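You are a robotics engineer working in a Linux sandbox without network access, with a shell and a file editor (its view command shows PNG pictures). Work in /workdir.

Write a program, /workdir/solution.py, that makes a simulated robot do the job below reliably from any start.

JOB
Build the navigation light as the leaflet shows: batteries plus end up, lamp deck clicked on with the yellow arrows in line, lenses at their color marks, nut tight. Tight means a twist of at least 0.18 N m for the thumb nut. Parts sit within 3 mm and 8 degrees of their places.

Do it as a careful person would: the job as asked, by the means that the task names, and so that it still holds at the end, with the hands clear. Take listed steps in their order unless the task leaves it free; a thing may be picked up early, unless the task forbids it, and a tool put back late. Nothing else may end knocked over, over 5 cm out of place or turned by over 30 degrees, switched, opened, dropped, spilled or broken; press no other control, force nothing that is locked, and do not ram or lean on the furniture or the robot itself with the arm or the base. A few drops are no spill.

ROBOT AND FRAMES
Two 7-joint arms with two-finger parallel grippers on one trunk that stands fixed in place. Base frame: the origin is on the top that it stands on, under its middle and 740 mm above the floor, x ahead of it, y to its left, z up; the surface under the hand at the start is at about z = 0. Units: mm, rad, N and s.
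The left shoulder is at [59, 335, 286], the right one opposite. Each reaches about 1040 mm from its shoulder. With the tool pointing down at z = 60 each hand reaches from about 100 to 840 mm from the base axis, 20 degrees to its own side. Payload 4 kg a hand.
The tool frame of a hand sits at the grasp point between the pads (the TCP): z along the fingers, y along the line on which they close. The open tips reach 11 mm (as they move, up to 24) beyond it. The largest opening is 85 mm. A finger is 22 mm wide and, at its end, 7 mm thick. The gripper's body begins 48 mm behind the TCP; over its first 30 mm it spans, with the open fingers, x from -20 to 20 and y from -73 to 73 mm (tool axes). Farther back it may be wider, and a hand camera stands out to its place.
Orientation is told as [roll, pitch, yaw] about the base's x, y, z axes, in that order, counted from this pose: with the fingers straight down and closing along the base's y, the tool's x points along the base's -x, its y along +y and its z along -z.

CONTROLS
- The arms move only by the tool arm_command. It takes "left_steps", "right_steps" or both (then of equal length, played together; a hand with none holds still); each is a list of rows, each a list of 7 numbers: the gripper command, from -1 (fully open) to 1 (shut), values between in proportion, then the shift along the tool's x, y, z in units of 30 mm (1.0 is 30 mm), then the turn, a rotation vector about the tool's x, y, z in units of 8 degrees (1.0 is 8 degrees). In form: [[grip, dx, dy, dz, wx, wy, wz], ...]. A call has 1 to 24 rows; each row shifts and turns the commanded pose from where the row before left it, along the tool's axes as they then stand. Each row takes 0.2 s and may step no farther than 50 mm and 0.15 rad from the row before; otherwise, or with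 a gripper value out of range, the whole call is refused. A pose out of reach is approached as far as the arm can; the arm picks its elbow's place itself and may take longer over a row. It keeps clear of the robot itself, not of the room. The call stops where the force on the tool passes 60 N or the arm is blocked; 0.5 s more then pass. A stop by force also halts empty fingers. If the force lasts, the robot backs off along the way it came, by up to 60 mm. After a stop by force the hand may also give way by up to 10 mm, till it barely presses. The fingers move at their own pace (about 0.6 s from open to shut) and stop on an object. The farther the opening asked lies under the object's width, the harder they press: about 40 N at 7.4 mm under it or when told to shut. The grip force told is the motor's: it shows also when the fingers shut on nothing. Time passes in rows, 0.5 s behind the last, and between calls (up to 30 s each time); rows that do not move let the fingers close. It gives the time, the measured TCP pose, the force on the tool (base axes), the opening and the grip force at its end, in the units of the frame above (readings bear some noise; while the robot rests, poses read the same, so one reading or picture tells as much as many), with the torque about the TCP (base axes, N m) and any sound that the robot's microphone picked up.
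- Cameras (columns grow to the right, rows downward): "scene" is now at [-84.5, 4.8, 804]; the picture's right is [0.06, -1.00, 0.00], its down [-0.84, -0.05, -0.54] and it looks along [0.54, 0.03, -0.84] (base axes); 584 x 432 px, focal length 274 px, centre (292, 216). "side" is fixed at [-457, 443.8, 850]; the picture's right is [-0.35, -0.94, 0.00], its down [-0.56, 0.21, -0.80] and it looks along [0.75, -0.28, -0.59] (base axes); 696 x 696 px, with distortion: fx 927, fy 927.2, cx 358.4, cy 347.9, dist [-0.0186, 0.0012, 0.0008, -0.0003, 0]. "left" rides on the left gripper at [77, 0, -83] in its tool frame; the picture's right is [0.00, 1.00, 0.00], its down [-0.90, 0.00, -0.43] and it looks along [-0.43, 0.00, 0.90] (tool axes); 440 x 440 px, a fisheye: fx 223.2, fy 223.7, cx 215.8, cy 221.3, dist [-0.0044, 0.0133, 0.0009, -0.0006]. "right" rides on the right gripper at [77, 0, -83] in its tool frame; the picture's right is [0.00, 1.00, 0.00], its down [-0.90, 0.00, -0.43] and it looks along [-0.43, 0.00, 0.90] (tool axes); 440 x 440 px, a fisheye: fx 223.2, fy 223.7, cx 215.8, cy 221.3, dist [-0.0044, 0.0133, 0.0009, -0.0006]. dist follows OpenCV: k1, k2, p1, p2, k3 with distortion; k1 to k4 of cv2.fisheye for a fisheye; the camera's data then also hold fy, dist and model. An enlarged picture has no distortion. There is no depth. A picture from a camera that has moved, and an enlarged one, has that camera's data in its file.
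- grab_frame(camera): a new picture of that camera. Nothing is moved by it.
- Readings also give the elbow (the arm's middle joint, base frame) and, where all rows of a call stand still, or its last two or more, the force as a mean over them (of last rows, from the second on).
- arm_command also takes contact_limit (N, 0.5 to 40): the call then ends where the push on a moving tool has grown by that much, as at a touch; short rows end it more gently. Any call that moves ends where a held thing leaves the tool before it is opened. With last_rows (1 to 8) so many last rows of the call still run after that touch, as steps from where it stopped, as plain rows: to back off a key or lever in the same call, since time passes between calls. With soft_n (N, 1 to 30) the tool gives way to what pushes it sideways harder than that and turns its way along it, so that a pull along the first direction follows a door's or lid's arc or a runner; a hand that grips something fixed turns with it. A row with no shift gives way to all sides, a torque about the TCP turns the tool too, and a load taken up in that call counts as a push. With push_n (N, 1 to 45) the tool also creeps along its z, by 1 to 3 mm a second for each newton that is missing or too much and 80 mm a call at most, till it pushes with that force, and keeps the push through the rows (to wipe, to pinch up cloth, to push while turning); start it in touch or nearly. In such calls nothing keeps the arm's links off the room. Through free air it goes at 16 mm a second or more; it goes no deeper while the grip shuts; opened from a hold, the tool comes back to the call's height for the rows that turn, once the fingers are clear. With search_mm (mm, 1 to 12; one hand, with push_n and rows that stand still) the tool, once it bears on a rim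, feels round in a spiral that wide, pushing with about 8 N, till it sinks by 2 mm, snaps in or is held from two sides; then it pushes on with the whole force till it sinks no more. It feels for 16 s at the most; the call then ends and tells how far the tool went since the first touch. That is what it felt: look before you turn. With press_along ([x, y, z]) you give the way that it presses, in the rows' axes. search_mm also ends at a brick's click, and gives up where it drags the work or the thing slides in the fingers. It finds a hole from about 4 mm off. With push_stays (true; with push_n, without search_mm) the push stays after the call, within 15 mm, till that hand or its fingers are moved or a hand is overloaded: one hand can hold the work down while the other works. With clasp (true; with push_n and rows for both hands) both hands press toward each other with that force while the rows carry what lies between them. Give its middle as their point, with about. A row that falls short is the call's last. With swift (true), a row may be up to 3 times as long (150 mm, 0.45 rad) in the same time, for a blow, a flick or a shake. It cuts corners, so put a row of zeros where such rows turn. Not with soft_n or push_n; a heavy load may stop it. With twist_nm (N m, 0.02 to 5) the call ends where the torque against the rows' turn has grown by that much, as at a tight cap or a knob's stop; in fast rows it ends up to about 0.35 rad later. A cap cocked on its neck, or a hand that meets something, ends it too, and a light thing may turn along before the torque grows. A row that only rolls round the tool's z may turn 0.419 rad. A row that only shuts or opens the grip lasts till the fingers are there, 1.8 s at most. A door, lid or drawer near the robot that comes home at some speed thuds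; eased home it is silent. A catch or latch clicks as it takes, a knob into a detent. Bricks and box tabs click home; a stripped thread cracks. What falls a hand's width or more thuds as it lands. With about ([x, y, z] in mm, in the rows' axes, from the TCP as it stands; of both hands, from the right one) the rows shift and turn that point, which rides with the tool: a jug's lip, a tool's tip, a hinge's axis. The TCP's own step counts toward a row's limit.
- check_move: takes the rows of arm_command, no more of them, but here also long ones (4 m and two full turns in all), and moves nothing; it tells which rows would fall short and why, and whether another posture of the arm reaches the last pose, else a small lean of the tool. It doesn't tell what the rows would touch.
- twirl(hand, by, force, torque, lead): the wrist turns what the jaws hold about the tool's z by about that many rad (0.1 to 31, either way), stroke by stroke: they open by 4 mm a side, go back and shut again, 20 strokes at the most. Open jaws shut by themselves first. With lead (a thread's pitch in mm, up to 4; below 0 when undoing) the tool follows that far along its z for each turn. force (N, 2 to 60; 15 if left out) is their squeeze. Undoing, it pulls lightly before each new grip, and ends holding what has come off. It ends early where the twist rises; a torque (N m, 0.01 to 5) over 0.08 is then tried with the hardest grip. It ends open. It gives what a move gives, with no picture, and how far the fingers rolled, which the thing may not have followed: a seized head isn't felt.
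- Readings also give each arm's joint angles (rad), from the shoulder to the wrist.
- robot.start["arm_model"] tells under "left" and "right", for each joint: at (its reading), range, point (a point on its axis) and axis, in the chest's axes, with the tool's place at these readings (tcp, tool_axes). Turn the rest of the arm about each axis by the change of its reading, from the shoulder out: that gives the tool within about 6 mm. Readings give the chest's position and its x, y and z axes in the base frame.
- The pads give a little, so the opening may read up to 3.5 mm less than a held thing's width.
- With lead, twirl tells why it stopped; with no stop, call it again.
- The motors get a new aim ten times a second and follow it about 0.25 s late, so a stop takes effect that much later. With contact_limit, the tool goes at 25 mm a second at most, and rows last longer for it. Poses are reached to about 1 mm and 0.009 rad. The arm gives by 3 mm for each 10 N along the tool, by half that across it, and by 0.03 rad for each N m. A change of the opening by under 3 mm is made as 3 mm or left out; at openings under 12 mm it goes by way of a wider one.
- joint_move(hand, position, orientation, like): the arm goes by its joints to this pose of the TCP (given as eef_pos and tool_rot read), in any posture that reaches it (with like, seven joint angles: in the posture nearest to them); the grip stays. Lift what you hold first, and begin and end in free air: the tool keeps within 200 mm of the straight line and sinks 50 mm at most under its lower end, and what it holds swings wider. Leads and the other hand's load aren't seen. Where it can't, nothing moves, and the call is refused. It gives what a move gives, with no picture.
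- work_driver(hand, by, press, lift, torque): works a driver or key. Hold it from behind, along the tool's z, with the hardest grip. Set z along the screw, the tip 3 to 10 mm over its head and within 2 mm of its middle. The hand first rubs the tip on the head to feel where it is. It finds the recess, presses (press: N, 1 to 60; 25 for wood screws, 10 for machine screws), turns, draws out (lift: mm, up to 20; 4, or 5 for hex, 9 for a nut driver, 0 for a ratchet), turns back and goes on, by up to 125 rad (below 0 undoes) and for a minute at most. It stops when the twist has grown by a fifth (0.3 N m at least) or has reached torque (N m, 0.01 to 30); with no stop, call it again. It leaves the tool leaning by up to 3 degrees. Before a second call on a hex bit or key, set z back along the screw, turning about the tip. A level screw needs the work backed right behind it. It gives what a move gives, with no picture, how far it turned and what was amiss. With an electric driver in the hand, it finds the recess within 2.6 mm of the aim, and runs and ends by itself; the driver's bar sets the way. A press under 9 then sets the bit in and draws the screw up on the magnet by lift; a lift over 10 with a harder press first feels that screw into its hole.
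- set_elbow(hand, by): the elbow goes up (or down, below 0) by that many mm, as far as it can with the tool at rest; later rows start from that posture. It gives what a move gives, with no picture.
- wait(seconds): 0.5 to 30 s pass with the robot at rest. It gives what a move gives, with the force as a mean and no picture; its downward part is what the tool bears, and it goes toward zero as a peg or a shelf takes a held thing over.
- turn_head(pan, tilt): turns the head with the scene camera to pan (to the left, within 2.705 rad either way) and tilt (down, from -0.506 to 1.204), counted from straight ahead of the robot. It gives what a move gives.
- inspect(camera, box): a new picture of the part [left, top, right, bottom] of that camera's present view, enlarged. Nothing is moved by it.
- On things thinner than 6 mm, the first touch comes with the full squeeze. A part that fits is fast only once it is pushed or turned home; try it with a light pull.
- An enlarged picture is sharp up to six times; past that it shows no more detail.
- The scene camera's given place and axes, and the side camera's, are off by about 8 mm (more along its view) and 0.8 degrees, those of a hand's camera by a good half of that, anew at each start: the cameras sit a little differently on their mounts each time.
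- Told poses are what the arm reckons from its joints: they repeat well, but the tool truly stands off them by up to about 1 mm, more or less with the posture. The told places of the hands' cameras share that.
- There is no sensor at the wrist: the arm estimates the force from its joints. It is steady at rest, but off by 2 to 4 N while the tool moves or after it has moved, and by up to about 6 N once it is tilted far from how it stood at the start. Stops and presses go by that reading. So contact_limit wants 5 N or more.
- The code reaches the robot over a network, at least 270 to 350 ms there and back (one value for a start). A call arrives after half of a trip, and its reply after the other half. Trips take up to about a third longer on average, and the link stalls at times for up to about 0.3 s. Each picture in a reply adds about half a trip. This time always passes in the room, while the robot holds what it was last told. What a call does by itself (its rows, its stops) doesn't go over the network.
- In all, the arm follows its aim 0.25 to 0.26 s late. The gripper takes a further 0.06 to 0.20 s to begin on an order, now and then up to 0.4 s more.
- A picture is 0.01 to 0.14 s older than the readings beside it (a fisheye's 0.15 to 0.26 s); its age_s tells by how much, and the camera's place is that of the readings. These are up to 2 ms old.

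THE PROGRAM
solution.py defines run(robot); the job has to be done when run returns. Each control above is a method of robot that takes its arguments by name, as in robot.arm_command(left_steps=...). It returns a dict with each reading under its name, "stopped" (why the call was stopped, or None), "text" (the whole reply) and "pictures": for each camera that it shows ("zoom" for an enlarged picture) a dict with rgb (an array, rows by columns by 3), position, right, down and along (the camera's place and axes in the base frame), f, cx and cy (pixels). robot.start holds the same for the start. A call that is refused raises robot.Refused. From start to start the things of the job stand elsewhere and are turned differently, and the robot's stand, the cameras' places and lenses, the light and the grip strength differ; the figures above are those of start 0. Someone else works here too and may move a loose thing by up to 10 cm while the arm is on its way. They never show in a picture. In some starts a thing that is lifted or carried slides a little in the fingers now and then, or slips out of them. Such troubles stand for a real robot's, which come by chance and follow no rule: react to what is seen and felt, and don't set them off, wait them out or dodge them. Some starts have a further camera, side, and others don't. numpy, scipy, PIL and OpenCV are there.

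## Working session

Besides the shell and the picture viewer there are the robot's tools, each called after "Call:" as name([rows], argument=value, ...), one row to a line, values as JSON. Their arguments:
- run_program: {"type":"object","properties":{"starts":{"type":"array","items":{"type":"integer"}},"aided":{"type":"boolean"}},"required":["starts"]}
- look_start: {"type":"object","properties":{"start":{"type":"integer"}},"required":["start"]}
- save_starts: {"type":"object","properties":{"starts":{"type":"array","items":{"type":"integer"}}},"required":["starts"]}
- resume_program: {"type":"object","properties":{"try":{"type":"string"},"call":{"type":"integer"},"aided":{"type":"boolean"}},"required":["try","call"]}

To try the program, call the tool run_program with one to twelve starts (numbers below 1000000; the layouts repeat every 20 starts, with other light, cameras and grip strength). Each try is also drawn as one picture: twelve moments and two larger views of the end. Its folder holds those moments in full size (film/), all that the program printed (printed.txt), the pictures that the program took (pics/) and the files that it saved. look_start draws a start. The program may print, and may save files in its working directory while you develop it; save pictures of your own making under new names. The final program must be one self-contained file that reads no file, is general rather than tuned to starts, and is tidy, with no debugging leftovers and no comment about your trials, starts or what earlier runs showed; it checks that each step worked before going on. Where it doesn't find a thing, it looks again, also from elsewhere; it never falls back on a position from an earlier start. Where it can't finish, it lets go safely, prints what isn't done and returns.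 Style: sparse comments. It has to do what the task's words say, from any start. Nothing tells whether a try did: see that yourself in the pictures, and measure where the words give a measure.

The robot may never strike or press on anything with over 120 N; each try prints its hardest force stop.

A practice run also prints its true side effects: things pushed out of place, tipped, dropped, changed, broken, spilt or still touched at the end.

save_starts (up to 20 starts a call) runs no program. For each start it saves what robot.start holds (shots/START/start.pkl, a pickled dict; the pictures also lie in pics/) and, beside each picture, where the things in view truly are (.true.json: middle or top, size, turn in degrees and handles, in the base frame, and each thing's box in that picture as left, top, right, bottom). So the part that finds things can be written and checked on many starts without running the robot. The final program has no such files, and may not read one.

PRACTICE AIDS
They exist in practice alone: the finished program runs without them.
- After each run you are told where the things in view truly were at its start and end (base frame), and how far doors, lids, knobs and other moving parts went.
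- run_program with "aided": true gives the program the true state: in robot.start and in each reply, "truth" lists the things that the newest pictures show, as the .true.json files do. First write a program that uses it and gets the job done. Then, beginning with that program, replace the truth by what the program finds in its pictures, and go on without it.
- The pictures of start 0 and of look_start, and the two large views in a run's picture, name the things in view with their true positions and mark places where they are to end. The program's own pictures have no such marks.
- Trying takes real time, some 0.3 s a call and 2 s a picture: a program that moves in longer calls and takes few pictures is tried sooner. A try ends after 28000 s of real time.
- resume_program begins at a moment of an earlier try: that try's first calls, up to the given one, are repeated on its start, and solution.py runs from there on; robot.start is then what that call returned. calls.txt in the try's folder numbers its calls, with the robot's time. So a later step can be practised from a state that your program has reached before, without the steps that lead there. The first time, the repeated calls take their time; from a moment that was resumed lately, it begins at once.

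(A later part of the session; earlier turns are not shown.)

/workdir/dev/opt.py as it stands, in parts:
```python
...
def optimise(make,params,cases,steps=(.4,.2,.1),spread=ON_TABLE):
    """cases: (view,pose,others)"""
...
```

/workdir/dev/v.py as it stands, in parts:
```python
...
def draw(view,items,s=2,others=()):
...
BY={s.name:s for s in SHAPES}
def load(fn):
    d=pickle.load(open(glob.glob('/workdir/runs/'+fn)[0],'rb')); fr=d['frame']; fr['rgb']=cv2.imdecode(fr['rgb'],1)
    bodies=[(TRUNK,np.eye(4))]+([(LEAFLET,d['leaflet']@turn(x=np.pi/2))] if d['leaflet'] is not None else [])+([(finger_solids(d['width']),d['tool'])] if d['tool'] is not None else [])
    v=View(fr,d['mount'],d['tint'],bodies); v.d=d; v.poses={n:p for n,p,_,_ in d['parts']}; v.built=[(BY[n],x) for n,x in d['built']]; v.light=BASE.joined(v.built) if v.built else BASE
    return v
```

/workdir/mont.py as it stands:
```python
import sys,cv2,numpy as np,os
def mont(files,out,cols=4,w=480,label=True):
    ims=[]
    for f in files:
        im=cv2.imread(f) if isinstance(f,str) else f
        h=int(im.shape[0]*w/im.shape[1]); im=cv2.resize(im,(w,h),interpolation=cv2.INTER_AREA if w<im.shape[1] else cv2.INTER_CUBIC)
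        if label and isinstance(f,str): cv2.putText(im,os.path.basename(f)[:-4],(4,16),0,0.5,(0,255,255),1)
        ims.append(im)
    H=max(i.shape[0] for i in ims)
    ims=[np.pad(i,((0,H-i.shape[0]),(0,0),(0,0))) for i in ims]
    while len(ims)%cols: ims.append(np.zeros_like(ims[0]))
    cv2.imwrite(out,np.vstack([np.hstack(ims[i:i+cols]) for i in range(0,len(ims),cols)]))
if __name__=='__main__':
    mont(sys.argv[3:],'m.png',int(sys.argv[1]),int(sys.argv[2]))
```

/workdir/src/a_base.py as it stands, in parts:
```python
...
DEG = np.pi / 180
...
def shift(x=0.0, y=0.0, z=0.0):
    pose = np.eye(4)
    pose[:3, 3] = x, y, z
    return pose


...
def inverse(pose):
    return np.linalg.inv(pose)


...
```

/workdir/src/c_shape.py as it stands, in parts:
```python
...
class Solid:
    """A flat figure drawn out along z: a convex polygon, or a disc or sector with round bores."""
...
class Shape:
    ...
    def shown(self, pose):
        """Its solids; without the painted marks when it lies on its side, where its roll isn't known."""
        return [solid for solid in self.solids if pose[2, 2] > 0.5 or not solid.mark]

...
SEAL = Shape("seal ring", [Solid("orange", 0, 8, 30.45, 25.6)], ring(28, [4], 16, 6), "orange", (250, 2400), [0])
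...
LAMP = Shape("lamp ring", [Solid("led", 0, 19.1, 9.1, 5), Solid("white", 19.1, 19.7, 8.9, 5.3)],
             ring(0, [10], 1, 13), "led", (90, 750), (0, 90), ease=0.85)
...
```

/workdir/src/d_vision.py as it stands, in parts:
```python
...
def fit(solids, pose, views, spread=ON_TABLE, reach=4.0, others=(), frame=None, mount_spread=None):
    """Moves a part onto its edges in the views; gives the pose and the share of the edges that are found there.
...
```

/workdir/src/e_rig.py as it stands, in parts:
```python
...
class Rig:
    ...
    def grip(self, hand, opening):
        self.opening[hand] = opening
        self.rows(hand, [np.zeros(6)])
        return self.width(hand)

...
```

```bash
cd /workdir && ls runs | tail -12; grep -v '^  #' runs/022_start29/log.txt | cut -c1-220 | tail -90
```

```text
012_start2
013_start2
014_start2
015_start2
016_start2
017_start2
018_start2
019_start2
020_start2
021_start2
022_start27
022_start29
   seen battery 0.98 (332.5 146.7 -0.0|y0.0 t0.0) was None
   seen lid 0.96 (435.0 -126.6 -0.0|y0.0 t0.0) was None
   seen cell block 0.95 (417.2 259.2 -0.0|y90.1 t0.0) was None
   seen green lens 0.95 (292.8 260.3 -0.0|y-122.1 t0.0) was None
   seen red lens 0.90 (273.6 359.6 -0.0|y52.0 t0.0) was None
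   seen battery 0.90 (460.2 151.0 -0.0|y-0.0 t0.0) was None
   seen thumb nut 0.87 (512.8 -168.5 -0.0|y-0.0 t0.0) was None
   seen seal ring 0.84 (333.7 -83.2 -0.0|y-0.0 t0.0) was None
   seen white lens 0.81 (422.7 476.9 -0.0|y-1.6 t0.0) was None
   seen lamp deck 0.72 (249.9 -19.8 30.4|y128.0 t88.5) was None
   seen lamp ring 0.68 (432.7 -42.7 -0.0|y-0.0 t0.0) was None
search base None
   seen battery 1.00 (487.9 -56.6 -0.0|y-0.0 t0.0) was (487.9 -56.6 -0.0|y-0.0 t0.0)
   seen battery 0.98 (332.5 146.7 -0.0|y0.0 t0.0) was (332.5 146.7 -0.0|y0.0 t0.0)
   seen lid 0.95 (434.9 -126.6 -0.0|y0.0 t0.0) was (435.0 -126.6 -0.0|y0.0 t0.0)
   seen cell block 0.95 (417.2 259.2 -0.0|y90.0 t0.0) was (417.2 259.2 -0.0|y90.1 t0.0)
   seen green lens 0.95 (292.8 260.3 -0.0|y-122.0 t0.0) was (292.8 260.3 -0.0|y-122.1 t0.0)
   seen red lens 0.91 (273.6 359.5 -0.0|y52.1 t0.0) was (273.6 359.6 -0.0|y52.0 t0.0)
   seen battery 0.90 (460.2 151.0 -0.0|y-0.0 t0.0) was (460.2 151.0 -0.0|y-0.0 t0.0)
   seen thumb nut 0.88 (512.8 -168.5 -0.0|y-0.0 t0.0) was (512.8 -168.5 -0.0|y-0.0 t0.0)
   seen seal ring 0.84 (333.7 -83.2 -0.0|y-0.0 t0.0) was (333.7 -83.2 -0.0|y-0.0 t0.0)
   seen white lens 0.81 (422.7 477.0 -0.0|y-1.6 t0.0) was (422.7 476.9 -0.0|y-1.6 t0.0)
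   seen lamp deck 0.69 (249.9 -19.8 30.4|y128.1 t88.5) was (249.9 -19.8 30.4|y128.0 t88.5)
   seen lamp ring 0.67 (432.7 -42.7 -0.0|y-0.0 t0.0) was (432.7 -42.7 -0.0|y-0.0 t0.0)
   seen base 0.96 (378.4 77.8 -0.0|y-178.6 t0.0) was None
   seen base 0.96 (379.4 71.2 -0.0|y-178.9 t0.0) was (378.4 77.8 -0.0|y-178.6 t0.0)
   measure base 0.96 (378.2 70.8 -0.0|y-179.0 t0.0) was (379.4 71.2 -0.0|y-178.9 t0.0) TRUE d[ 0.4 -3.8  0.2] y91.0 t0
calibrated left q0.86 (378.6 74.4 -0.0|y-178.8 t0.0) [((0.02), (0.88)), ((0.17), (0.87)), ((0.03), (0.84)), ((0.01), (0.91)), ((0.04), (0.84))] [ 2.16  1.95 -0.08] [-4.08 -0.04 -1.84]
   seen base 0.91 (386.6 76.8 0.0|y-178.9 t0.0) was (378.6 74.4 -0.0|y-178.8 t0.0)
   measure base 0.77 (385.9 76.8 0.0|y-179.1 t0.0) was (386.6 76.8 0.0|y-178.9 t0.0) TRUE d[7.6 1.8 0.3] y91.0 t0
calibrated right q0.83 (379.6 75.1 0.0|y-178.8 t0.0) [((0.13), (0.85)), ((0.23), (0.82)), ((0.1), (0.89)), ((0.25), (0.85)), ((0.04), (0.82))] [-3.24 -5.25  3.75] [ -2.17 -10.46  -5.58]
search battery None
   seen battery 1.01 (488.1 -60.0 -0.0|y-0.0 t0.0) was (488.1 -60.0 -0.0|y-0.0 t0.0)
   seen battery 0.98 (332.8 143.3 -0.0|y0.0 t0.0) was (332.7 143.3 -0.0|y0.0 t0.0)
   seen green lens 0.96 (293.1 256.8 -0.0|y-122.1 t0.0) was (293.0 256.9 -0.0|y-122.0 t0.0)
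   seen cell block 0.95 (417.6 255.7 -0.0|y90.1 t0.0) was (417.4 255.8 -0.0|y90.0 t0.0)
   seen lid 0.95 (435.1 -130.0 -0.0|y0.0 t0.0) was (435.1 -130.0 -0.0|y0.0 t0.0)
   seen red lens 0.91 (273.9 356.1 -0.0|y52.0 t0.0) was (273.9 356.1 -0.0|y52.1 t0.0)
   seen battery 0.88 (460.4 147.6 -0.0|y-0.0 t0.0) was (460.4 147.6 -0.0|y-0.0 t0.0)
   seen thumb nut 0.88 (513.0 -172.0 -0.0|y-0.0 t0.0) was (513.0 -171.9 -0.0|y-0.0 t0.0)
   seen seal ring 0.85 (333.9 -86.6 -0.0|y0.0 t0.0) was (334.0 -86.6 -0.0|y-0.0 t0.0)
   seen white lens 0.81 (422.9 473.5 -0.0|y-1.5 t0.0) was (422.9 473.5 -0.0|y-1.6 t0.0)
   seen lamp deck 0.70 (250.1 -23.3 30.4|y127.7 t88.5) was (250.2 -23.2 30.4|y128.1 t88.5)
   seen lamp ring 0.67 (432.9 -46.2 -0.0|y-0.0 t0.0) was (433.0 -46.1 -0.0|y-0.0 t0.0)
   seen battery 0.78 (193.1 456.5 0.0|y0.0 t0.0) was None
STATE 89 0
pick battery left True cost 0.37 tool (335.8 148.5 59.0|y-120.0 t0.0) goal (389.2 85.1 18.0|y46.2 t0.0)
   measure battery 0.76 (333.9 154.2 0.0|y0.0 t0.0) was (332.8 143.3 -0.0|y0.0 t0.0) TRUE d[ -2.2 -11.7  -0. ] y-97.0 t0
   measure base 0.99 (378.4 74.7 -0.0|y-178.7 t0.0) was (379.6 75.1 0.0|y-178.8 t0.0) TRUE d[0.6 0.1 0.3] y91.0 t0
   grip battery q0.82 [-0.1 -0.1 -0.1|-0.1 -0.3 0.1] loose q0.81 [-0.0 -0.0 -0.1|-0.2 -0.4 1.0] TRUE d[-0.7 -1.6 -0.3] y-111.0 t1
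   battery height 0.3 off [ 0.7  -0.25]
   battery height 0.2 off [ 0.99 -0.48]
   measure base 0.93 (378.4 74.6 -0.0|y-178.6 t0.0) was (378.4 74.7 -0.0|y-178.7 t0.0) TRUE d[-0.6 -0.3  0.2] y91.0 t0
   confirm battery q0.91 (0.8 -0.3 0.5|y0.0 t0.5) TRUE d[-0.3 -0.2  0.5] y-110.0 t0
STATE 110 1
pick battery left True cost 0.10 tool (457.4 142.4 59.0|y-120.0 t0.0) goal (368.9 64.6 18.0|y-133.6 t0.0)
   measure battery 0.72 (462.1 158.6 0.0|y0.0 t0.0) was (460.4 147.6 -0.0|y-0.0 t0.0) TRUE d[ -2.6 -11.4  -0. ] y157.0 t0
   measure base 0.87 (379.0 74.3 -0.0|y-178.9 t0.0) was (378.4 74.6 -0.0|y-178.6 t0.0) TRUE d[-0.6 -0.4 12.2] y91.0 t0
   grip battery q0.82 [0.1 0.2 0.2|-0.1 -0.3 0.2] loose q0.89 [0.2 0.1 -0.1|-0.2 -0.1 3.4] TRUE d[-1.  -0.5 -0.5] y143.0 t1
   battery height -0.3 off [ 0.09 -0.25]
   battery height -0.4 off [ 0.47 -0.37]
   measure base 0.90 (378.6 74.2 -0.0|y-178.8 t0.0) was (379.0 74.3 -0.0|y-178.9 t0.0) TRUE d[ 0.  -0.7 12.2] y91.0 t0
   confirm battery q0.90 (-0.6 0.4 0.7|y0.0 t0.4) TRUE d[-0.3 -0.8  0.7] y143.0 t0
STATE 131 2
pick battery left True cost 0.46 tool (489.2 -54.1 59.0|y-100.0 t0.0) goal (388.6 64.6 18.0|y-43.8 t0.0)
   measure battery 0.69 (489.3 -50.2 0.0|y0.0 t0.0) was (488.1 -60.0 -0.0|y-0.0 t0.0) TRUE d[ -1.9 -11.   -0. ] y-95.0 t0
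   measure base 0.88 (378.7 74.3 -0.0|y-178.9 t0.0) was (378.6 74.2 -0.0|y-178.8 t0.0) TRUE d[-0.4 -0.8 12.2] y91.0 t0
   grip battery q0.41 [0.2 0.0 0.4|-0.0 -0.0 -0.0] loose q0.80 [1.0 0.3 0.6|-0.2 -0.4 -6.7] TRUE d[-0.8  0.7 -0.6] y141.0 t1
   battery height -0.2 off [0.21 0.41]
   battery height -0.5 off [0.11 0.31]
   measure base 0.89 (378.7 74.3 -0.0|y-179.0 t0.0) was (378.7 74.3 -0.0|y-178.9 t0.0) TRUE d[-0.3 -0.7 12.2] y91.0 t0
   confirm battery q0.97 (0.5 -0.0 0.0|y0.0 t0.3) TRUE d[-1.  -0.8  0. ] y134.0 t0
STATE 150 3
pick battery left False cost 1.39 tool (199.3 458.8 55.2|y-160.0 t18.0) goal (250.0 135.0 0.0|y0.0 t0.0)
   measure battery 1.04 (192.6 456.6 -0.0|y0.0 t0.0) was (193.1 456.5 0.0|y0.0 t0.0) TRUE d[-0.9 -1.5  0. ] y136.0 t0
   grip battery q0.86 [0.1 0.1 0.1|-0.0 -0.1 0.0] loose q0.87 [0.2 0.2 -0.0|-0.0 -0.7 -0.3] TRUE d[-1.9 -1.1 -0.1] y136.0 t0
pick battery left True cost 0.76 tool (244.0 135.0 59.0|y-179.8 t0.0) goal (368.8 83.9 18.0|y136.0 t0.0)
   measure battery 0.97 (251.1 135.0 0.0|y20.2 t0.0) was (250.0 135.0 0.0|y20.2 t0.0) TRUE d[-2. -1.  0.] y136.0 t0
   measure base 0.79 (378.6 74.2 -0.0|y-178.8 t0.0) was (378.7 74.3 -0.0|y-179.0 t0.0) TRUE d[-0.3 -0.7 12.2] y91.0 t0
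   grip battery q0.66 [0.1 0.3 0.1|-0.1 -0.0 0.2] loose q0.82 [-0.0 0.3 0.7|0.0 0.0 5.5] TRUE d[-0.5  0.3 -0. ] y92.0 t1
   battery height -0.2 off [0.5  0.21]
   battery height -0.6 off [0.82 0.17]
   measure base 0.82 (378.6 74.5 -0.0|y-178.8 t0.0) was (378.6 74.2 -0.0|y-178.8 t0.0) TRUE d[-0.4 -0.8 12.2] y91.0 t0
   confirm battery q0.76 (-0.6 -0.1 0.5|y-0.0 t0.5) TRUE d[-0.7 -1.4  0.5] y97.0 t0
STATE 189 4
pick seal ring left True cost 0.11 tool (353.5 -70.1 26.5|y130.0 t0.0) goal (378.6 74.5 24.2|y-178.8 t0.0)
   measure seal ring 0.86 (335.2 -77.0 -0.0|y-0.0 t0.0) was (333.9 -86.6 -0.0|y0.0 t0.0) TRUE d[ -2.1 -10.6  -0. ] y98.0 t0
   measure base 0.78 (378.8 73.9 -0.0|y-178.8 t0.0) was (378.6 74.5 -0.0|y-178.8 t0.0) TRUE d[-0.4 -0.5 12.2] y91.0 t0
   grip seal ring q0.14 [0.0 0.0 0.0|0.0 -0.0 -0.0] loose q0.16 [1.3 0.0 -1.4|-0.0 0.4 -0.8] TRUE d[ 0.3  1.5 -0.4] y100.0 t0
SETBACK the seal ring has shifted in the fingers
```

```bash
cd /workdir && ls runs/022_start29 | grep -v pkl | tail -20; tail -22 runs/022_start29/log.txt | cut -c1-220; python mont.py 3 600 $(ls runs/022_start29/o*grip.jpg | tail -3) $(ls runs/022_start27/o*grip.jpg | tail -3)
```

```text
o130_left_measure.jpg
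o131_left_confirm.jpg
o134_left_measure.jpg
o140_left_measure.jpg
o141_left_grip.jpg
o149_left_measure.jpg
o150_left_confirm.jpg
o153_left_measure.jpg
o159_left_grip.jpg
o165_left_measure.jpg
o171_left_measure.jpg
o172_left_grip.jpg
o188_left_measure.jpg
o189_left_confirm.jpg
o192_left_measure.jpg
o198_left_measure.jpg
o199_left_grip.jpg
pics
printed.txt
solution.py
  #183 [282.4] arm_c l  p[365.1, 88.0, 107.7] r[-0.005, 0.003, 2.468] F[-0.1, 2.9, -1.6] Tz0.16 w13.5/51.1  
  #184 [284.6] arm_c l {'contact_limit': 7} p[364.9, 88.3, 77.4] r[-0.005, 0.003, 2.468] F[0.1, 1.2, -1.1] Tz0.18 w13.5/50.0  
   battery height -0.2 off [0.5  0.21]
  #185 [286.3] arm_c l {'push_n': 10} p[365.1, 88.5, 77.0] r[-0.003, 0.007, 2.47] F[-1.9, 2.8, 8.5] Tz0.16 w13.5/51.0  
   battery height -0.6 off [0.82 0.17]
  #186 [288.2] arm_c l  p[365.1, 88.5, 76.9] r[-0.006, 0.003, 2.468] F[-0.1, 1.6, -0.8] Tz0.06 w20.5/0.1  
  #187 [290.1] arm_c l  p[364.9, 87.7, 137.7] r[-0.004, 0.005, 2.469] F[2.3, 0.3, -1.6] Tz-0.02 w20.5/0.0  
   measure base 0.82 (378.6 74.5 -0.0|y-178.8 t0.0) was (378.6 74.2 -0.0|y-178.8 t0.0) TRUE d[-0.4 -0.8 12.2] y91.0 t0
   confirm battery q0.76 (-0.6 -0.1 0.5|y-0.0 t0.5) TRUE d[-0.7 -1.4  0.5] y97.0 t0
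STATE 189 4
pick seal ring left True cost 0.11 tool (353.5 -70.1 26.5|y130.0 t0.0) goal (378.6 74.5 24.2|y-178.8 t0.0)
  #190 [293.6] joint l  p[353.3, -70.1, 111.8] r[-0.002, -0.003, 2.271] F[0.8, 0.3, 0.1] Tz0.15 w20.5/0.0  
  #191 [294.9] arm_c l  p[353.3, -70.4, 111.7] r[0.0, -0.003, 2.271] F[0.9, 0.3, 0.1] Tz0.15 w25.7/0.1  
   measure seal ring 0.86 (335.2 -77.0 -0.0|y-0.0 t0.0) was (333.9 -86.6 -0.0|y0.0 t0.0) TRUE d[ -2.1 -10.6  -0. ] y98.0 t0
  #193 [297.1] arm_c l  p[354.7, -60.5, 58.2] r[0.005, 0.002, 2.264] F[0.9, 0.1, 0.5] Tz0.08 w25.7/0.1  
  #194 [299.4] arm_c l {'contact_limit': 9} p[355.1, -61.2, 25.9] r[0.005, 0.002, 2.264] F[1.3, 3.6, -0.7] Tz0.24 w25.7/0.1  
  #195 [300.8] arm_c l  p[355.1, -60.8, 25.6] r[0.005, 0.002, 2.264] F[1.1, 3.8, -0.7] Tz0.23 w6.8/50.9  
  #196 [302.7] arm_c l  p[355.3, -60.5, 116.9] r[0.005, 0.003, 2.264] F[1.4, 3.6, -1.0] Tz-0.22 w6.8/50.2  
  #197 [305.0] joint l  p[347.7, 149.1, 115.3] r[0.003, 0.002, 2.288] F[0.8, 0.7, -0.8] Tz-0.13 w6.8/50.2  
   measure base 0.78 (378.8 73.9 -0.0|y-178.8 t0.0) was (378.6 74.5 -0.0|y-178.8 t0.0) TRUE d[-0.4 -0.5 12.2] y91.0 t0
   grip seal ring q0.14 [0.0 0.0 0.0|0.0 -0.0 -0.0] loose q0.16 [1.3 0.0 -1.4|-0.0 0.4 -0.8] TRUE d[ 0.3  1.5 -0.4] y100.0 t0
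SETBACK the seal ring has shifted in the fingers
```

View /workdir/m.png

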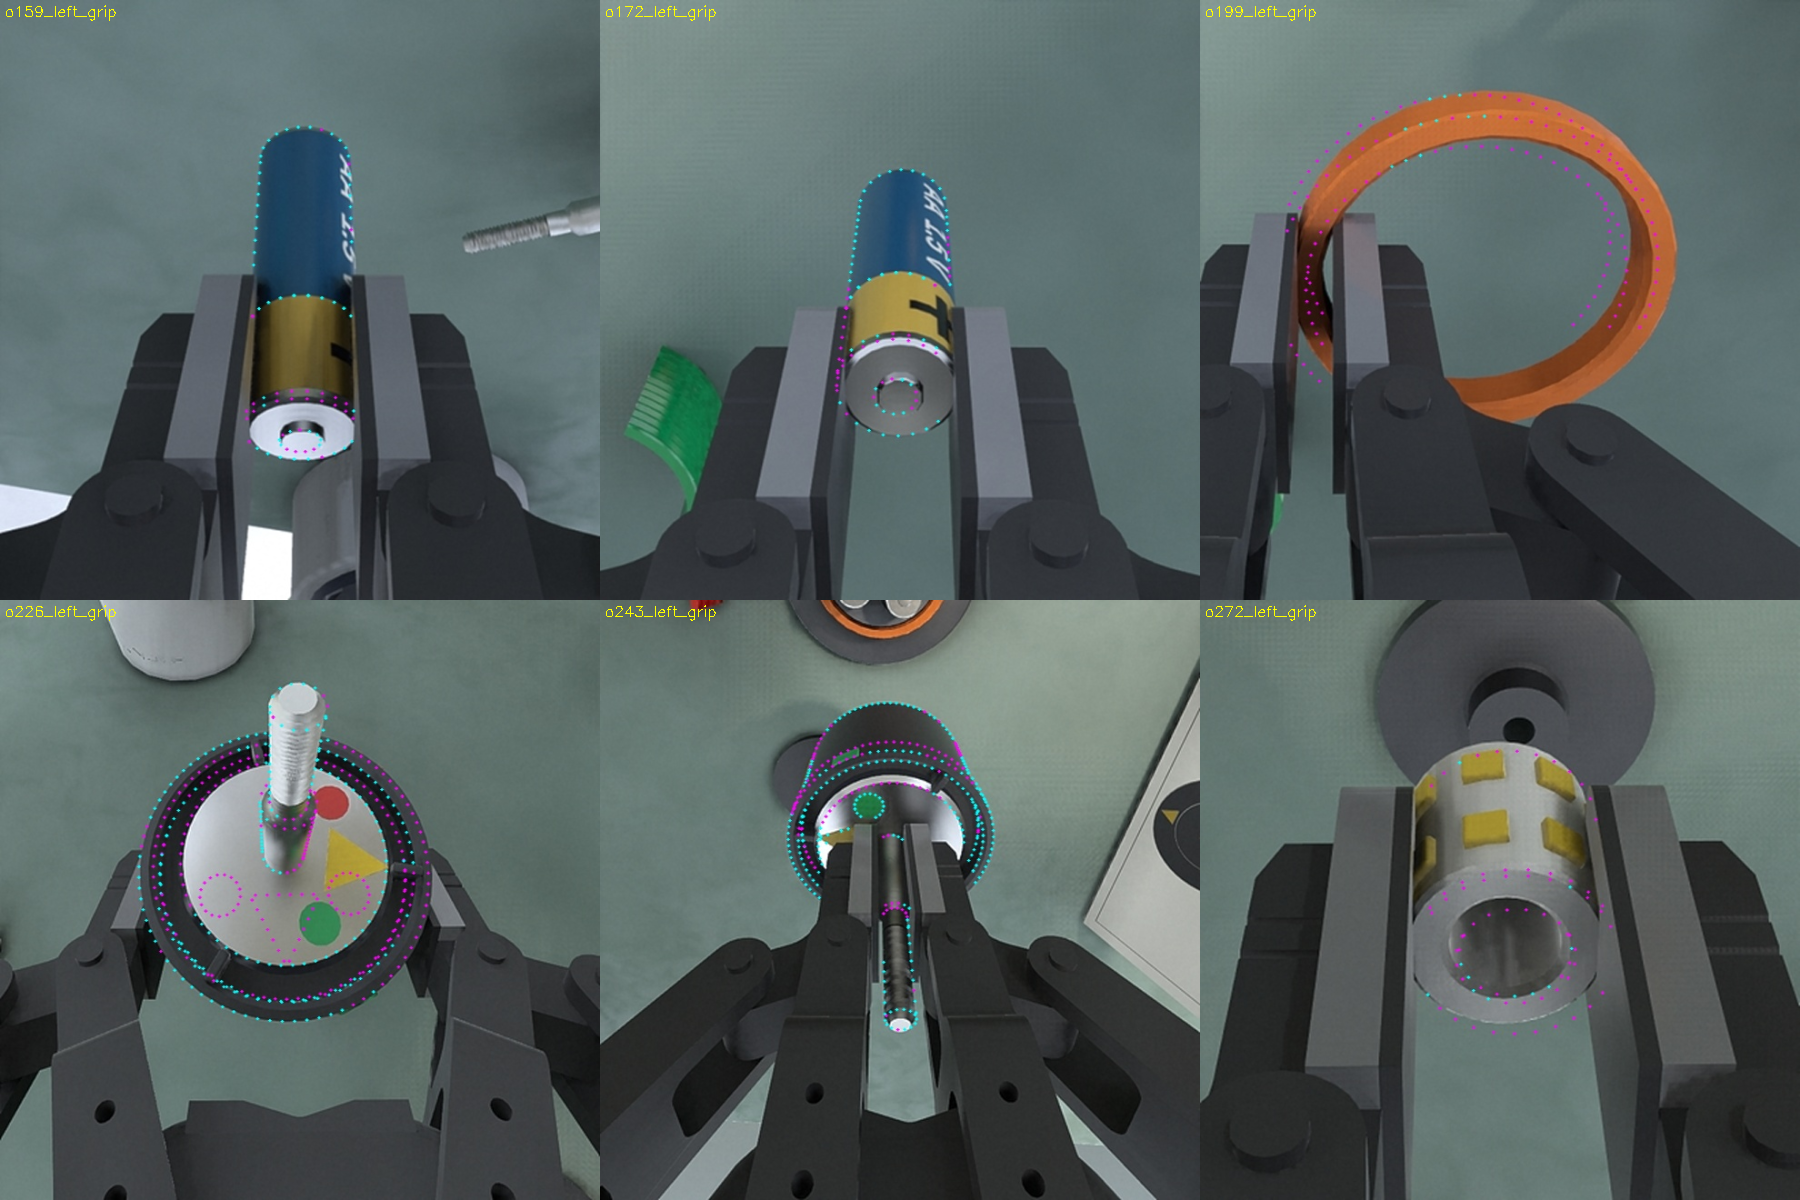

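```bash
cd /workdir && grep -v '^  #' runs/022_start27/log.txt | cut -c1-200 | tail -32; cat dev/opt.py; cat runs/022_start27/calls.txt | tail -5; ls runs/022_start27/state*
```

```text
pick seal ring right True cost 1.20 tool (256.4 211.3 26.5|y-110.0 t0.0) goal (315.8 43.2 24.2|y178.1 t0.0)
   measure seal ring 0.87 (221.4 215.9 -0.0|y0.0 t0.0) was (232.3 220.0 0.0|y0.0 t0.0) TRUE d[10.4  4.   0. ] y-58.0 t0
   measure base 0.86 (316.7 42.8 -0.0|y177.6 t0.0) was (315.8 43.2 -0.0|y178.1 t0.0) TRUE d[-1.2  1.2 12.2] y87.0 t0
   grip seal ring q0.64 [0.2 -0.3 -0.2|0.1 -0.2 0.4] loose q0.89 [0.8 -0.3 -2.2|0.0 -1.6 1.2] TRUE d[1.4 0.2 0.1] y-59.0 t0
   seal [([317.0, 42.0, 22.0], 0), ([316.0, 42.0, 41.0], 16)]
   seal pressed to 46.57505416382715
   measure base 0.71 (317.1 42.7 -0.0|y177.8 t0.0) was (316.7 42.8 -0.0|y177.6 t0.0) TRUE d[-0.3  0.8 12.2] y87.0 t0
   confirm seal ring q0.32 (0.1 2.8 5.5|y0.0 t0.1) TRUE d[ 0.8 -2.  -7.3] y-57.0 t14
STATE 214 5
pick lamp deck left False cost 4.54 tool (176.5 -52.9 37.4|y37.4 t34.5) goal (220.0 -210.0 0.0|y0.0 t0.0)
   measure lamp deck 0.68 (187.8 -33.6 30.4|y-142.2 t88.5) was (198.8 -35.8 30.4|y-142.6 t88.5) TRUE d[10.5 -0.4 -0.2] y-45.0 t89
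   grip lamp deck q0.31 [0.0 0.0 0.1|0.0 -0.1 0.2] loose q0.57 [1.5 0.7 0.2|0.1 0.2 -0.3] TRUE d[ 0.3  0.3 -1.1] y11.0 t1
pick lamp deck left True cost 0.91 tool (220.0 -210.0 74.8|y-179.5 t0.0) goal (317.1 42.7 32.0|y177.8 t0.0)
   measure lamp deck 0.88 (220.3 -209.4 -0.0|y100.6 t0.0) was (220.0 -210.0 0.0|y20.5 t0.0) TRUE d[-1.  1.  0.] y11.0 t0
pick lamp deck left True cost 0.67 tool (220.3 -209.4 74.8|y-159.4 t0.0) goal (317.1 42.7 32.0|y177.8 t0.0)
   measure lamp deck 0.85 (220.6 -209.6 -0.0|y100.5 t0.0) was (220.3 -209.4 -0.0|y100.6 t0.0) TRUE d[-0.7  1.6 -0. ] y11.0 t0
   measure base 0.79 (316.3 43.1 -0.0|y177.0 t0.0) was (317.1 42.7 -0.0|y177.8 t0.0) TRUE d[ 0.1  0.7 12.2] y87.0 t0
   grip lamp deck q0.57 [0.1 -0.3 0.1|0.1 0.2 -0.0] loose q0.73 [0.9 -0.5 0.8|-0.1 -1.0 0.0] TRUE d[-0.2  0.6  0.8] y88.0 t0
   lamp deck height 0.9 off [ 0.11 -1.37]
   lamp deck height 0.7 off [ 0.22 -1.45]
   lamp deck height 0.3 []
   lamp deck height -1.9 ['heard: snap']
   measure base 0.84 (315.7 44.0 -0.0|y177.7 t0.0) was (316.3 43.1 -0.0|y177.0 t0.0) TRUE d[ 0.3  0.1 12.2] y87.0 t0
   confirm lamp deck q0.80 (-0.2 0.7 -0.3|y-0.8 t0.5) TRUE d[-0.4  0.7 -0.3] y87.0 t0
STATE 260 6
pick lamp ring left True cost 0.61 tool (289.1 -338.2 31.0|y180.0 t0.0) goal (315.7 44.0 81.6|y177.7 t0.0)
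   measure lamp ring 0.69 (274.6 -333.2 -0.0|y0.0 t0.0) was (289.1 -338.2 -0.0|y-0.0 t0.0) TRUE d[13.2 -4.2 -0.2] y146.0 t0
pick lamp ring left True cost 0.30 tool (274.6 -333.2 31.0|y180.0 t0.0) goal (315.7 44.0 81.6|y177.7 t0.0)
   measure lamp ring 0.69 (274.6 -333.6 -0.0|y0.0 t0.0) was (274.6 -333.2 -0.0|y180.0 t0.0) TRUE d[-1.4  0.8 -0.2] y146.0 t0
   measure base 0.94 (315.6 43.8 -0.0|y176.9 t0.0) was (315.7 44.0 -0.0|y177.7 t0.0) TRUE d[-0.3  1.  46.2] y87.0 t0
   grip lamp ring q0.20 [0.0 0.0 0.1|-0.0 -0.1 -0.0] loose q0.30 [0.9 -0.1 0.4|-0.0 -0.9 0.1] TRUE d[ 0.  -0.6 -0.5] y-137.0 t0
SETBACK the lamp ring has shifted in the fingers
from v import *
def optimise(make,params,cases,steps=(.4,.2,.1),spread=ON_TABLE):
    """cases: (view,pose,others)"""
    cases=[list(c) for c in cases]
    def score(p,update=False):
        s=make(*p); t=0
        for c in cases:
            pose,q=fit(s,c[1],[c[0]],spread,reach=2.7 if update else 1.2,others=c[2]); 
            if update: c[1]=pose
            P,nr,off,st,idl=c[0].edges(s,pose,c[2],.8)
            t+=(st*np.exp(-(off/c[0].scale(pose[:3,3])/.3)**2)).sum()/idl.sum()
        return t/len(cases)
    p=np.array(params,float); best=score(p,True); print('start',p,round(best,3))
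    for st in steps:
        for _ in range(2):
            for i in range(len(p)):
                for d in (st,-st):
                    while True:
                        q=p.copy(); q[i]+=d; s=score(q)
                        if s>best+1e-3: p,best=q,s
                        else: break
            best=score(p,True)
    print('end  ',p,round(best,3)); return p,cases
268 452.7 s arm_command
269 454.4 s arm_command
270 458.6 s joint_move
271 458.9 s inspect
272 460.2 s inspect
runs/022_start27/state_068.pkl
runs/022_start27/state_087.pkl
runs/022_start27/state_112.pkl
runs/022_start27/state_135.pkl
runs/022_start27/state_182.pkl
runs/022_start27/state_214.pkl
runs/022_start27/state_260.pkl
```

```bash
cd /workdir && python - <<'X'
import json,glob
t=json.load(open(glob.glob('shots/7/pics/*scene.true.json')[0]))
for x in t['things']: print(x)
X
```

```text
{'name': 'light base', 'centre': [317.0, 42.0, 22.0], 'size': [100.0, 100.0, 44.0], 'yaw': 87.0, 'tilt': 0, 'foot_top_z': [0.0, 44.0], 'box': [253, 181, 282, 209]}
{'name': 'battery', 'centre': [364.0, 434.0, 25.0], 'size': [14.0, 14.0, 50.0], 'yaw': -17.0, 'tilt': 0, 'foot_top_z': [0.0, 50.0], 'box': [144, 185, 155, 195]}
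{'name': 'battery', 'centre': [434.0, 20.0, 25.0], 'size': [14.0, 14.0, 50.0], 'yaw': 26.0, 'tilt': 0, 'foot_top_z': [0.0, 50.0], 'box': [269, 156, 274, 168]}
{'name': 'battery', 'centre': [483.0, 344.0, 25.0], 'size': [14.0, 14.0, 50.0], 'yaw': 12.0, 'tilt': 0, 'foot_top_z': [0.0, 50.0], 'box': [174, 152, 184, 164]}
{'name': 'battery', 'centre': [194.0, 89.0, 25.0], 'size': [14.0, 14.0, 50.0], 'yaw': 107.0, 'tilt': 0, 'foot_top_z': [0.0, 50.0], 'box': [251, 223, 258, 233]}
{'name': 'seal ring', 'centre': [222.0, 216.0, 4.0], 'size': [61.0, 61.0, 8.0], 'yaw': -58.0, 'tilt': 0, 'foot_top_z': [0.0, 8.0], 'box': [206, 217, 226, 235]}
{'name': 'lamp ring', 'centre': [276.0, -334.0, 10.0], 'size': [18.0, 17.0, 20.0], 'yaw': 146.0, 'tilt': 0, 'foot_top_z': [0.0, 20.0], 'box': [376, 191, 383, 199]}
{'name': 'lens segment', 'centre': [221.0, 29.0, 18.0], 'size': [13.0, 44.0, 36.0], 'yaw': 52.0, 'tilt': 0, 'foot_top_z': [0.0, 36.0], 'box': [269, 212, 278, 227]}
{'name': 'lens segment', 'centre': [455.0, 134.0, 18.0], 'size': [13.0, 44.0, 36.0], 'yaw': 59.0, 'tilt': 0, 'foot_top_z': [0.0, 36.0], 'box': [235, 154, 244, 169]}
{'name': 'lens segment', 'centre': [93.0, 110.0, 18.0], 'size': [17.0, 50.0, 36.0], 'yaw': 160.0, 'tilt': 0, 'foot_top_z': [0.0, 36.0], 'box': [241, 255, 258, 265]}
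{'name': 'lid', 'centre': [297.0, -88.0, 8.0], 'size': [64.0, 64.0, 16.0], 'yaw': 33.0, 'tilt': 0, 'foot_top_z': [0.0, 17.0], 'box': [297, 188, 315, 206]}
{'name': 'lamp deck', 'centre': [147.0, -67.0, 32.0], 'size': [63.0, 63.0, 104.0], 'yaw': -45.0, 'tilt': 89, 'foot_top_z': [-6.0, 69.0], 'box': [287, 218, 318, 249]}
{'name': 'thumb nut', 'centre': [374.0, -196.0, 8.0], 'size': [26.0, 26.0, 15.0], 'yaw': -86.0, 'tilt': 0, 'foot_top_z': [0.0, 15.0], 'box': [330, 170, 338, 178]}
{'name': 'navigation light leaflet', 'centre': [601.0, 26.0, 133.0], 'size': [420.0, 193.0, 265.0], 'yaw': -90.0, 'tilt': 0, 'foot_top_z': [0.0, 265.0], 'box': [192, 49, 328, 154]}
{'name': 'cell block', 'centre': [370.0, 218.0, 9.0], 'size': [160.0, 44.0, 18.0], 'yaw': -90.0, 'tilt': 0, 'foot_top_z': [0.0, 18.0], 'box': [191, 176, 239, 194]}
```

```bash
cd /workdir/dev && ls ../runs/022_start27/v2[67]*; cat > z1.py <<'X'
from opt import *
v=load('022_start27/v272_left.pkl'); tool=v.d['tool']; p=v.poses['lamp ring']
def make(r,h,rt,b): return [Solid("led",0,h-.6,r,b),Solid("white",h-.6,h,rt,b+.3)]
sp=np.array([3,.5,3,.003,.003,.003])
par,c=optimise(make,[9.1,19.7,8.9,5],[(v,p,[])],spread=sp)
print(inverse(tool)@c[0][1], inverse(tool)@p)
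a=draw(v,[(make(*par),c[0][1],'')],2)
pose,q=fit(LAMP.solids,p,[v],sp,2.7); print(q,inverse(tool)@pose)
b=draw(v,[(LAMP.solids,pose,'')],2)
cv2.imwrite('/workdir/m.png',np.hstack([a,b]))
X
python z1.py
```

```text
../runs/022_start27/v260_left.pkl
../runs/022_start27/v263_left.pkl
../runs/022_start27/v265_left.pkl
../runs/022_start27/v271_left.pkl
../runs/022_start27/v272_left.pkl
start [ 9.1 19.7  8.9  5. ] 0.224
end   [ 9.5 19.7  8.9  5.3] 0.321
[[-1.    0.   -0.   -0.93]
 [ 0.    1.    0.   -1.02]
 [ 0.    0.   -1.   33.37]
 [ 0.    0.    0.    1.  ]] [[-1.    0.    0.   -0.56]
 [ 0.    1.    0.   -0.12]
 [ 0.    0.   -1.   31.7 ]
 [ 0.    0.    0.    1.  ]]
0.3157194838757111 [[-1.    0.    0.   -0.76]
 [ 0.    1.    0.   -1.13]
 [-0.    0.   -1.   33.16]
 [ 0.    0.    0.    1.  ]]
```

View /workdir/m.png

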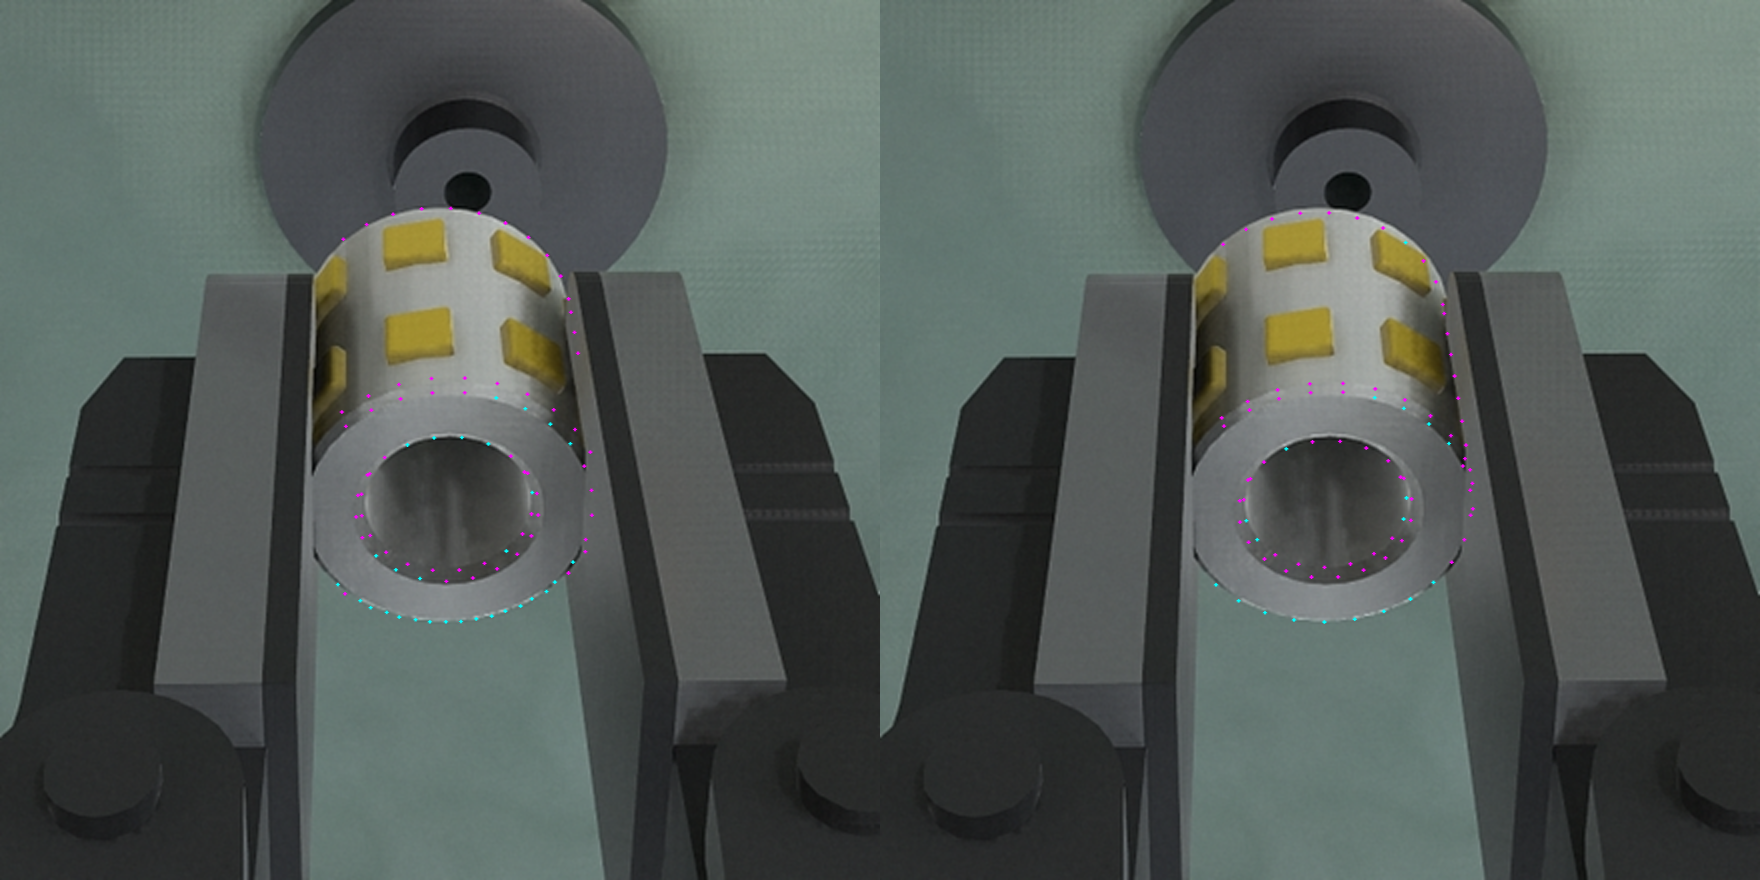

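```bash
cd /workdir/dev && cat > z1.py <<'X'
from opt import *
v=load('022_start27/v272_left.pkl'); tool=v.d['tool']; p=v.poses['lamp ring']
def make(r,h,b,l): return [Solid("led",l,h,r,b)]
sp=np.array([2,2,.4,.003,.003,.003])
cs=[(v,p,[])]
for n in ('263','265'):
    w=load(f'022_start27/v{n}_left.pkl'); cs.append((w,shift(274.6,-333.4,0),[]))
par,c=optimise(make,[9.0,19.7,5.3,0.2],cs,spread=sp)
ims=[]
for w,pp,_ in c:
    pose,q=fit(make(*par),pp,[w],sp,2.7); print(q,(inverse(tool)@pose)[:3,3],pose[:3,3])
    ims.append(cv2.resize(draw(w,[(make(*par),pose,'')],2),(660,660)))
cv2.imwrite('/workdir/m.png',np.hstack(ims))
v=load('022_start29/v199_left.pkl'); tool=v.d['tool']; p=v.poses['seal ring']
pose,q=fit(SEAL.solids,p,[v],np.array([2,2,.4,.006,.02,.015]),4); print(q,(inverse(tool)@pose)[:3,3],(inverse(tool)@p)[:3,3])
for f in sorted(glob.glob('/workdir/runs/02[0-2]*/o*grip.jpg')):
    v=load(f[14:].replace('/o','/v').replace('_grip.jpg','.pkl')); tool=v.d['tool']
    n,p=[(n,p) for n,p,_,h in v.d['parts'] if h][0]; s=BY[n]
    fr=tool@shift(z=17)
    pose,q=fit(s.shown(p),p,[v],np.array([2,2,.4,.006,.012,.015]),2.7,frame=fr)
    po2,q2=fit(s.shown(p),p,[v],np.array([5,2,5,.01,.2,.1]),5.5,frame=fr)
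    r=lambda b:(lambda d:np.r_[d[:3,3],Rotation.from_matrix(d[:3,:3]).as_rotvec()/DEG].round(1))(inverse(fr)@b@inverse(p)@fr)
    print(f[14:-9],n,'%.2f'%q,r(pose),'%.2f'%q2,r(po2))
X
python z1.py
```

```text
start [ 9.  19.7  5.3  0.2] 0.472
end   [ 9.  19.7  4.9  0.7] 0.575
0.40403589570109655 [ 0.83 -1.14 31.73] [302.4  -11.03 157.66]
0.8155475987578102 [-319.88   41.28  189.08] [ 274.88 -333.2    -0.03]
0.7516484906242045 [-320.19   41.39  188.96] [ 274.93 -333.52    0.1 ]
0.9015378075365598 [ 0.53 28.27 25.77] [-0.31 25.47 25.73]
022_start27/o078_right battery 0.85 [ 0.9  0.3  0.1  0.  -0.2 -0. ] 0.87 [ 0.5  0.3  0.7  0.1 -0.5 -0.2]
022_start27/o099_right battery 0.88 [ 0.6  0.5  0.   0.1 -0.2  0. ] 0.89 [ 1.   0.4 -0.5  0.1 -0.7  0.5]
022_start27/o126_left battery 0.92 [-2.5  0.  -0.  -0.1 -0.2 -0. ] 0.94 [-2.6  0.  -0.1 -0.1 -0.4  0.1]
022_start27/o157_left battery 0.54 [-1.2 -0.5 -0.  -0.  -0.1  0. ] 0.58 [-0.7 -0.5 -0.7  0.  -2.3 -0.1]
022_start27/o171_left battery 0.89 [-2.   0.2 -0.  -0.1 -0.2 -0. ] 0.89 [-1.8  0.2 -0.4 -0.1 -0.5 -0.2]
022_start27/o193_right seal ring 0.90 [ 0.4 -1.1  0.1 -0.  -0.1  0. ] 0.95 [ 0.1 -1.2  0.1  0.1 -2.5  0.5]
022_start27/o226_left lamp deck 0.62 [ 1.6  1.2  0.1 -0.1  0.1 -0.7] 0.63 [ 1.9  1.3  0.1  0.   0.5 -1. ]
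022_start27/o243_left lamp deck 0.69 [ 0.8 -0.7  0.1 -0.  -0.5  0.1] 0.72 [ 1.1 -0.7  0.4 -0.1 -1.1  0.5]
022_start27/o272_left lamp ring 0.29 [ 1.1 -1.   0.1 -0.   0.   0. ] 0.29 [ 0.6 -0.8  0.7  0.  -0.6  0.1]
022_start29/o099_left battery 0.81 [-0.2 -0.1  0.  -0.1 -0.1  0. ] 0.81 [-0.1 -0.2 -0.1 -0.2 -0.3  0.1]
022_start29/o120_left battery 0.88 [ 0.2  0.6  0.  -0.1 -0.1  0. ] 0.90 [ 0.4  0.5 -0.3 -0.2 -0.4  0.4]
022_start29/o141_left battery 0.82 [ 1.4  1.2  0.1 -0.  -0.2 -0. ] 0.81 [ 1.3  1.   0.3 -0.1 -0.5 -1. ]
022_start29/o159_left battery 0.88 [ 0.1  0.3  0.   0.  -0.1 -0. ] 0.86 [ 0.3  0.3 -0.2  0.  -0.4 -0.8]
022_start29/o172_left battery 0.81 [ 0.4  1.   0.   0.1 -0.1  0. ] 0.83 [ 0.1  1.   0.4  0.1 -0.1  0.7]
022_start29/o199_left seal ring 0.89 [ 0.8  2.8  0.   0.  -0.2 -0.1] 1.00 [ 0.4  2.9 -0.1 -0.1 -2.8 -0.8]
```

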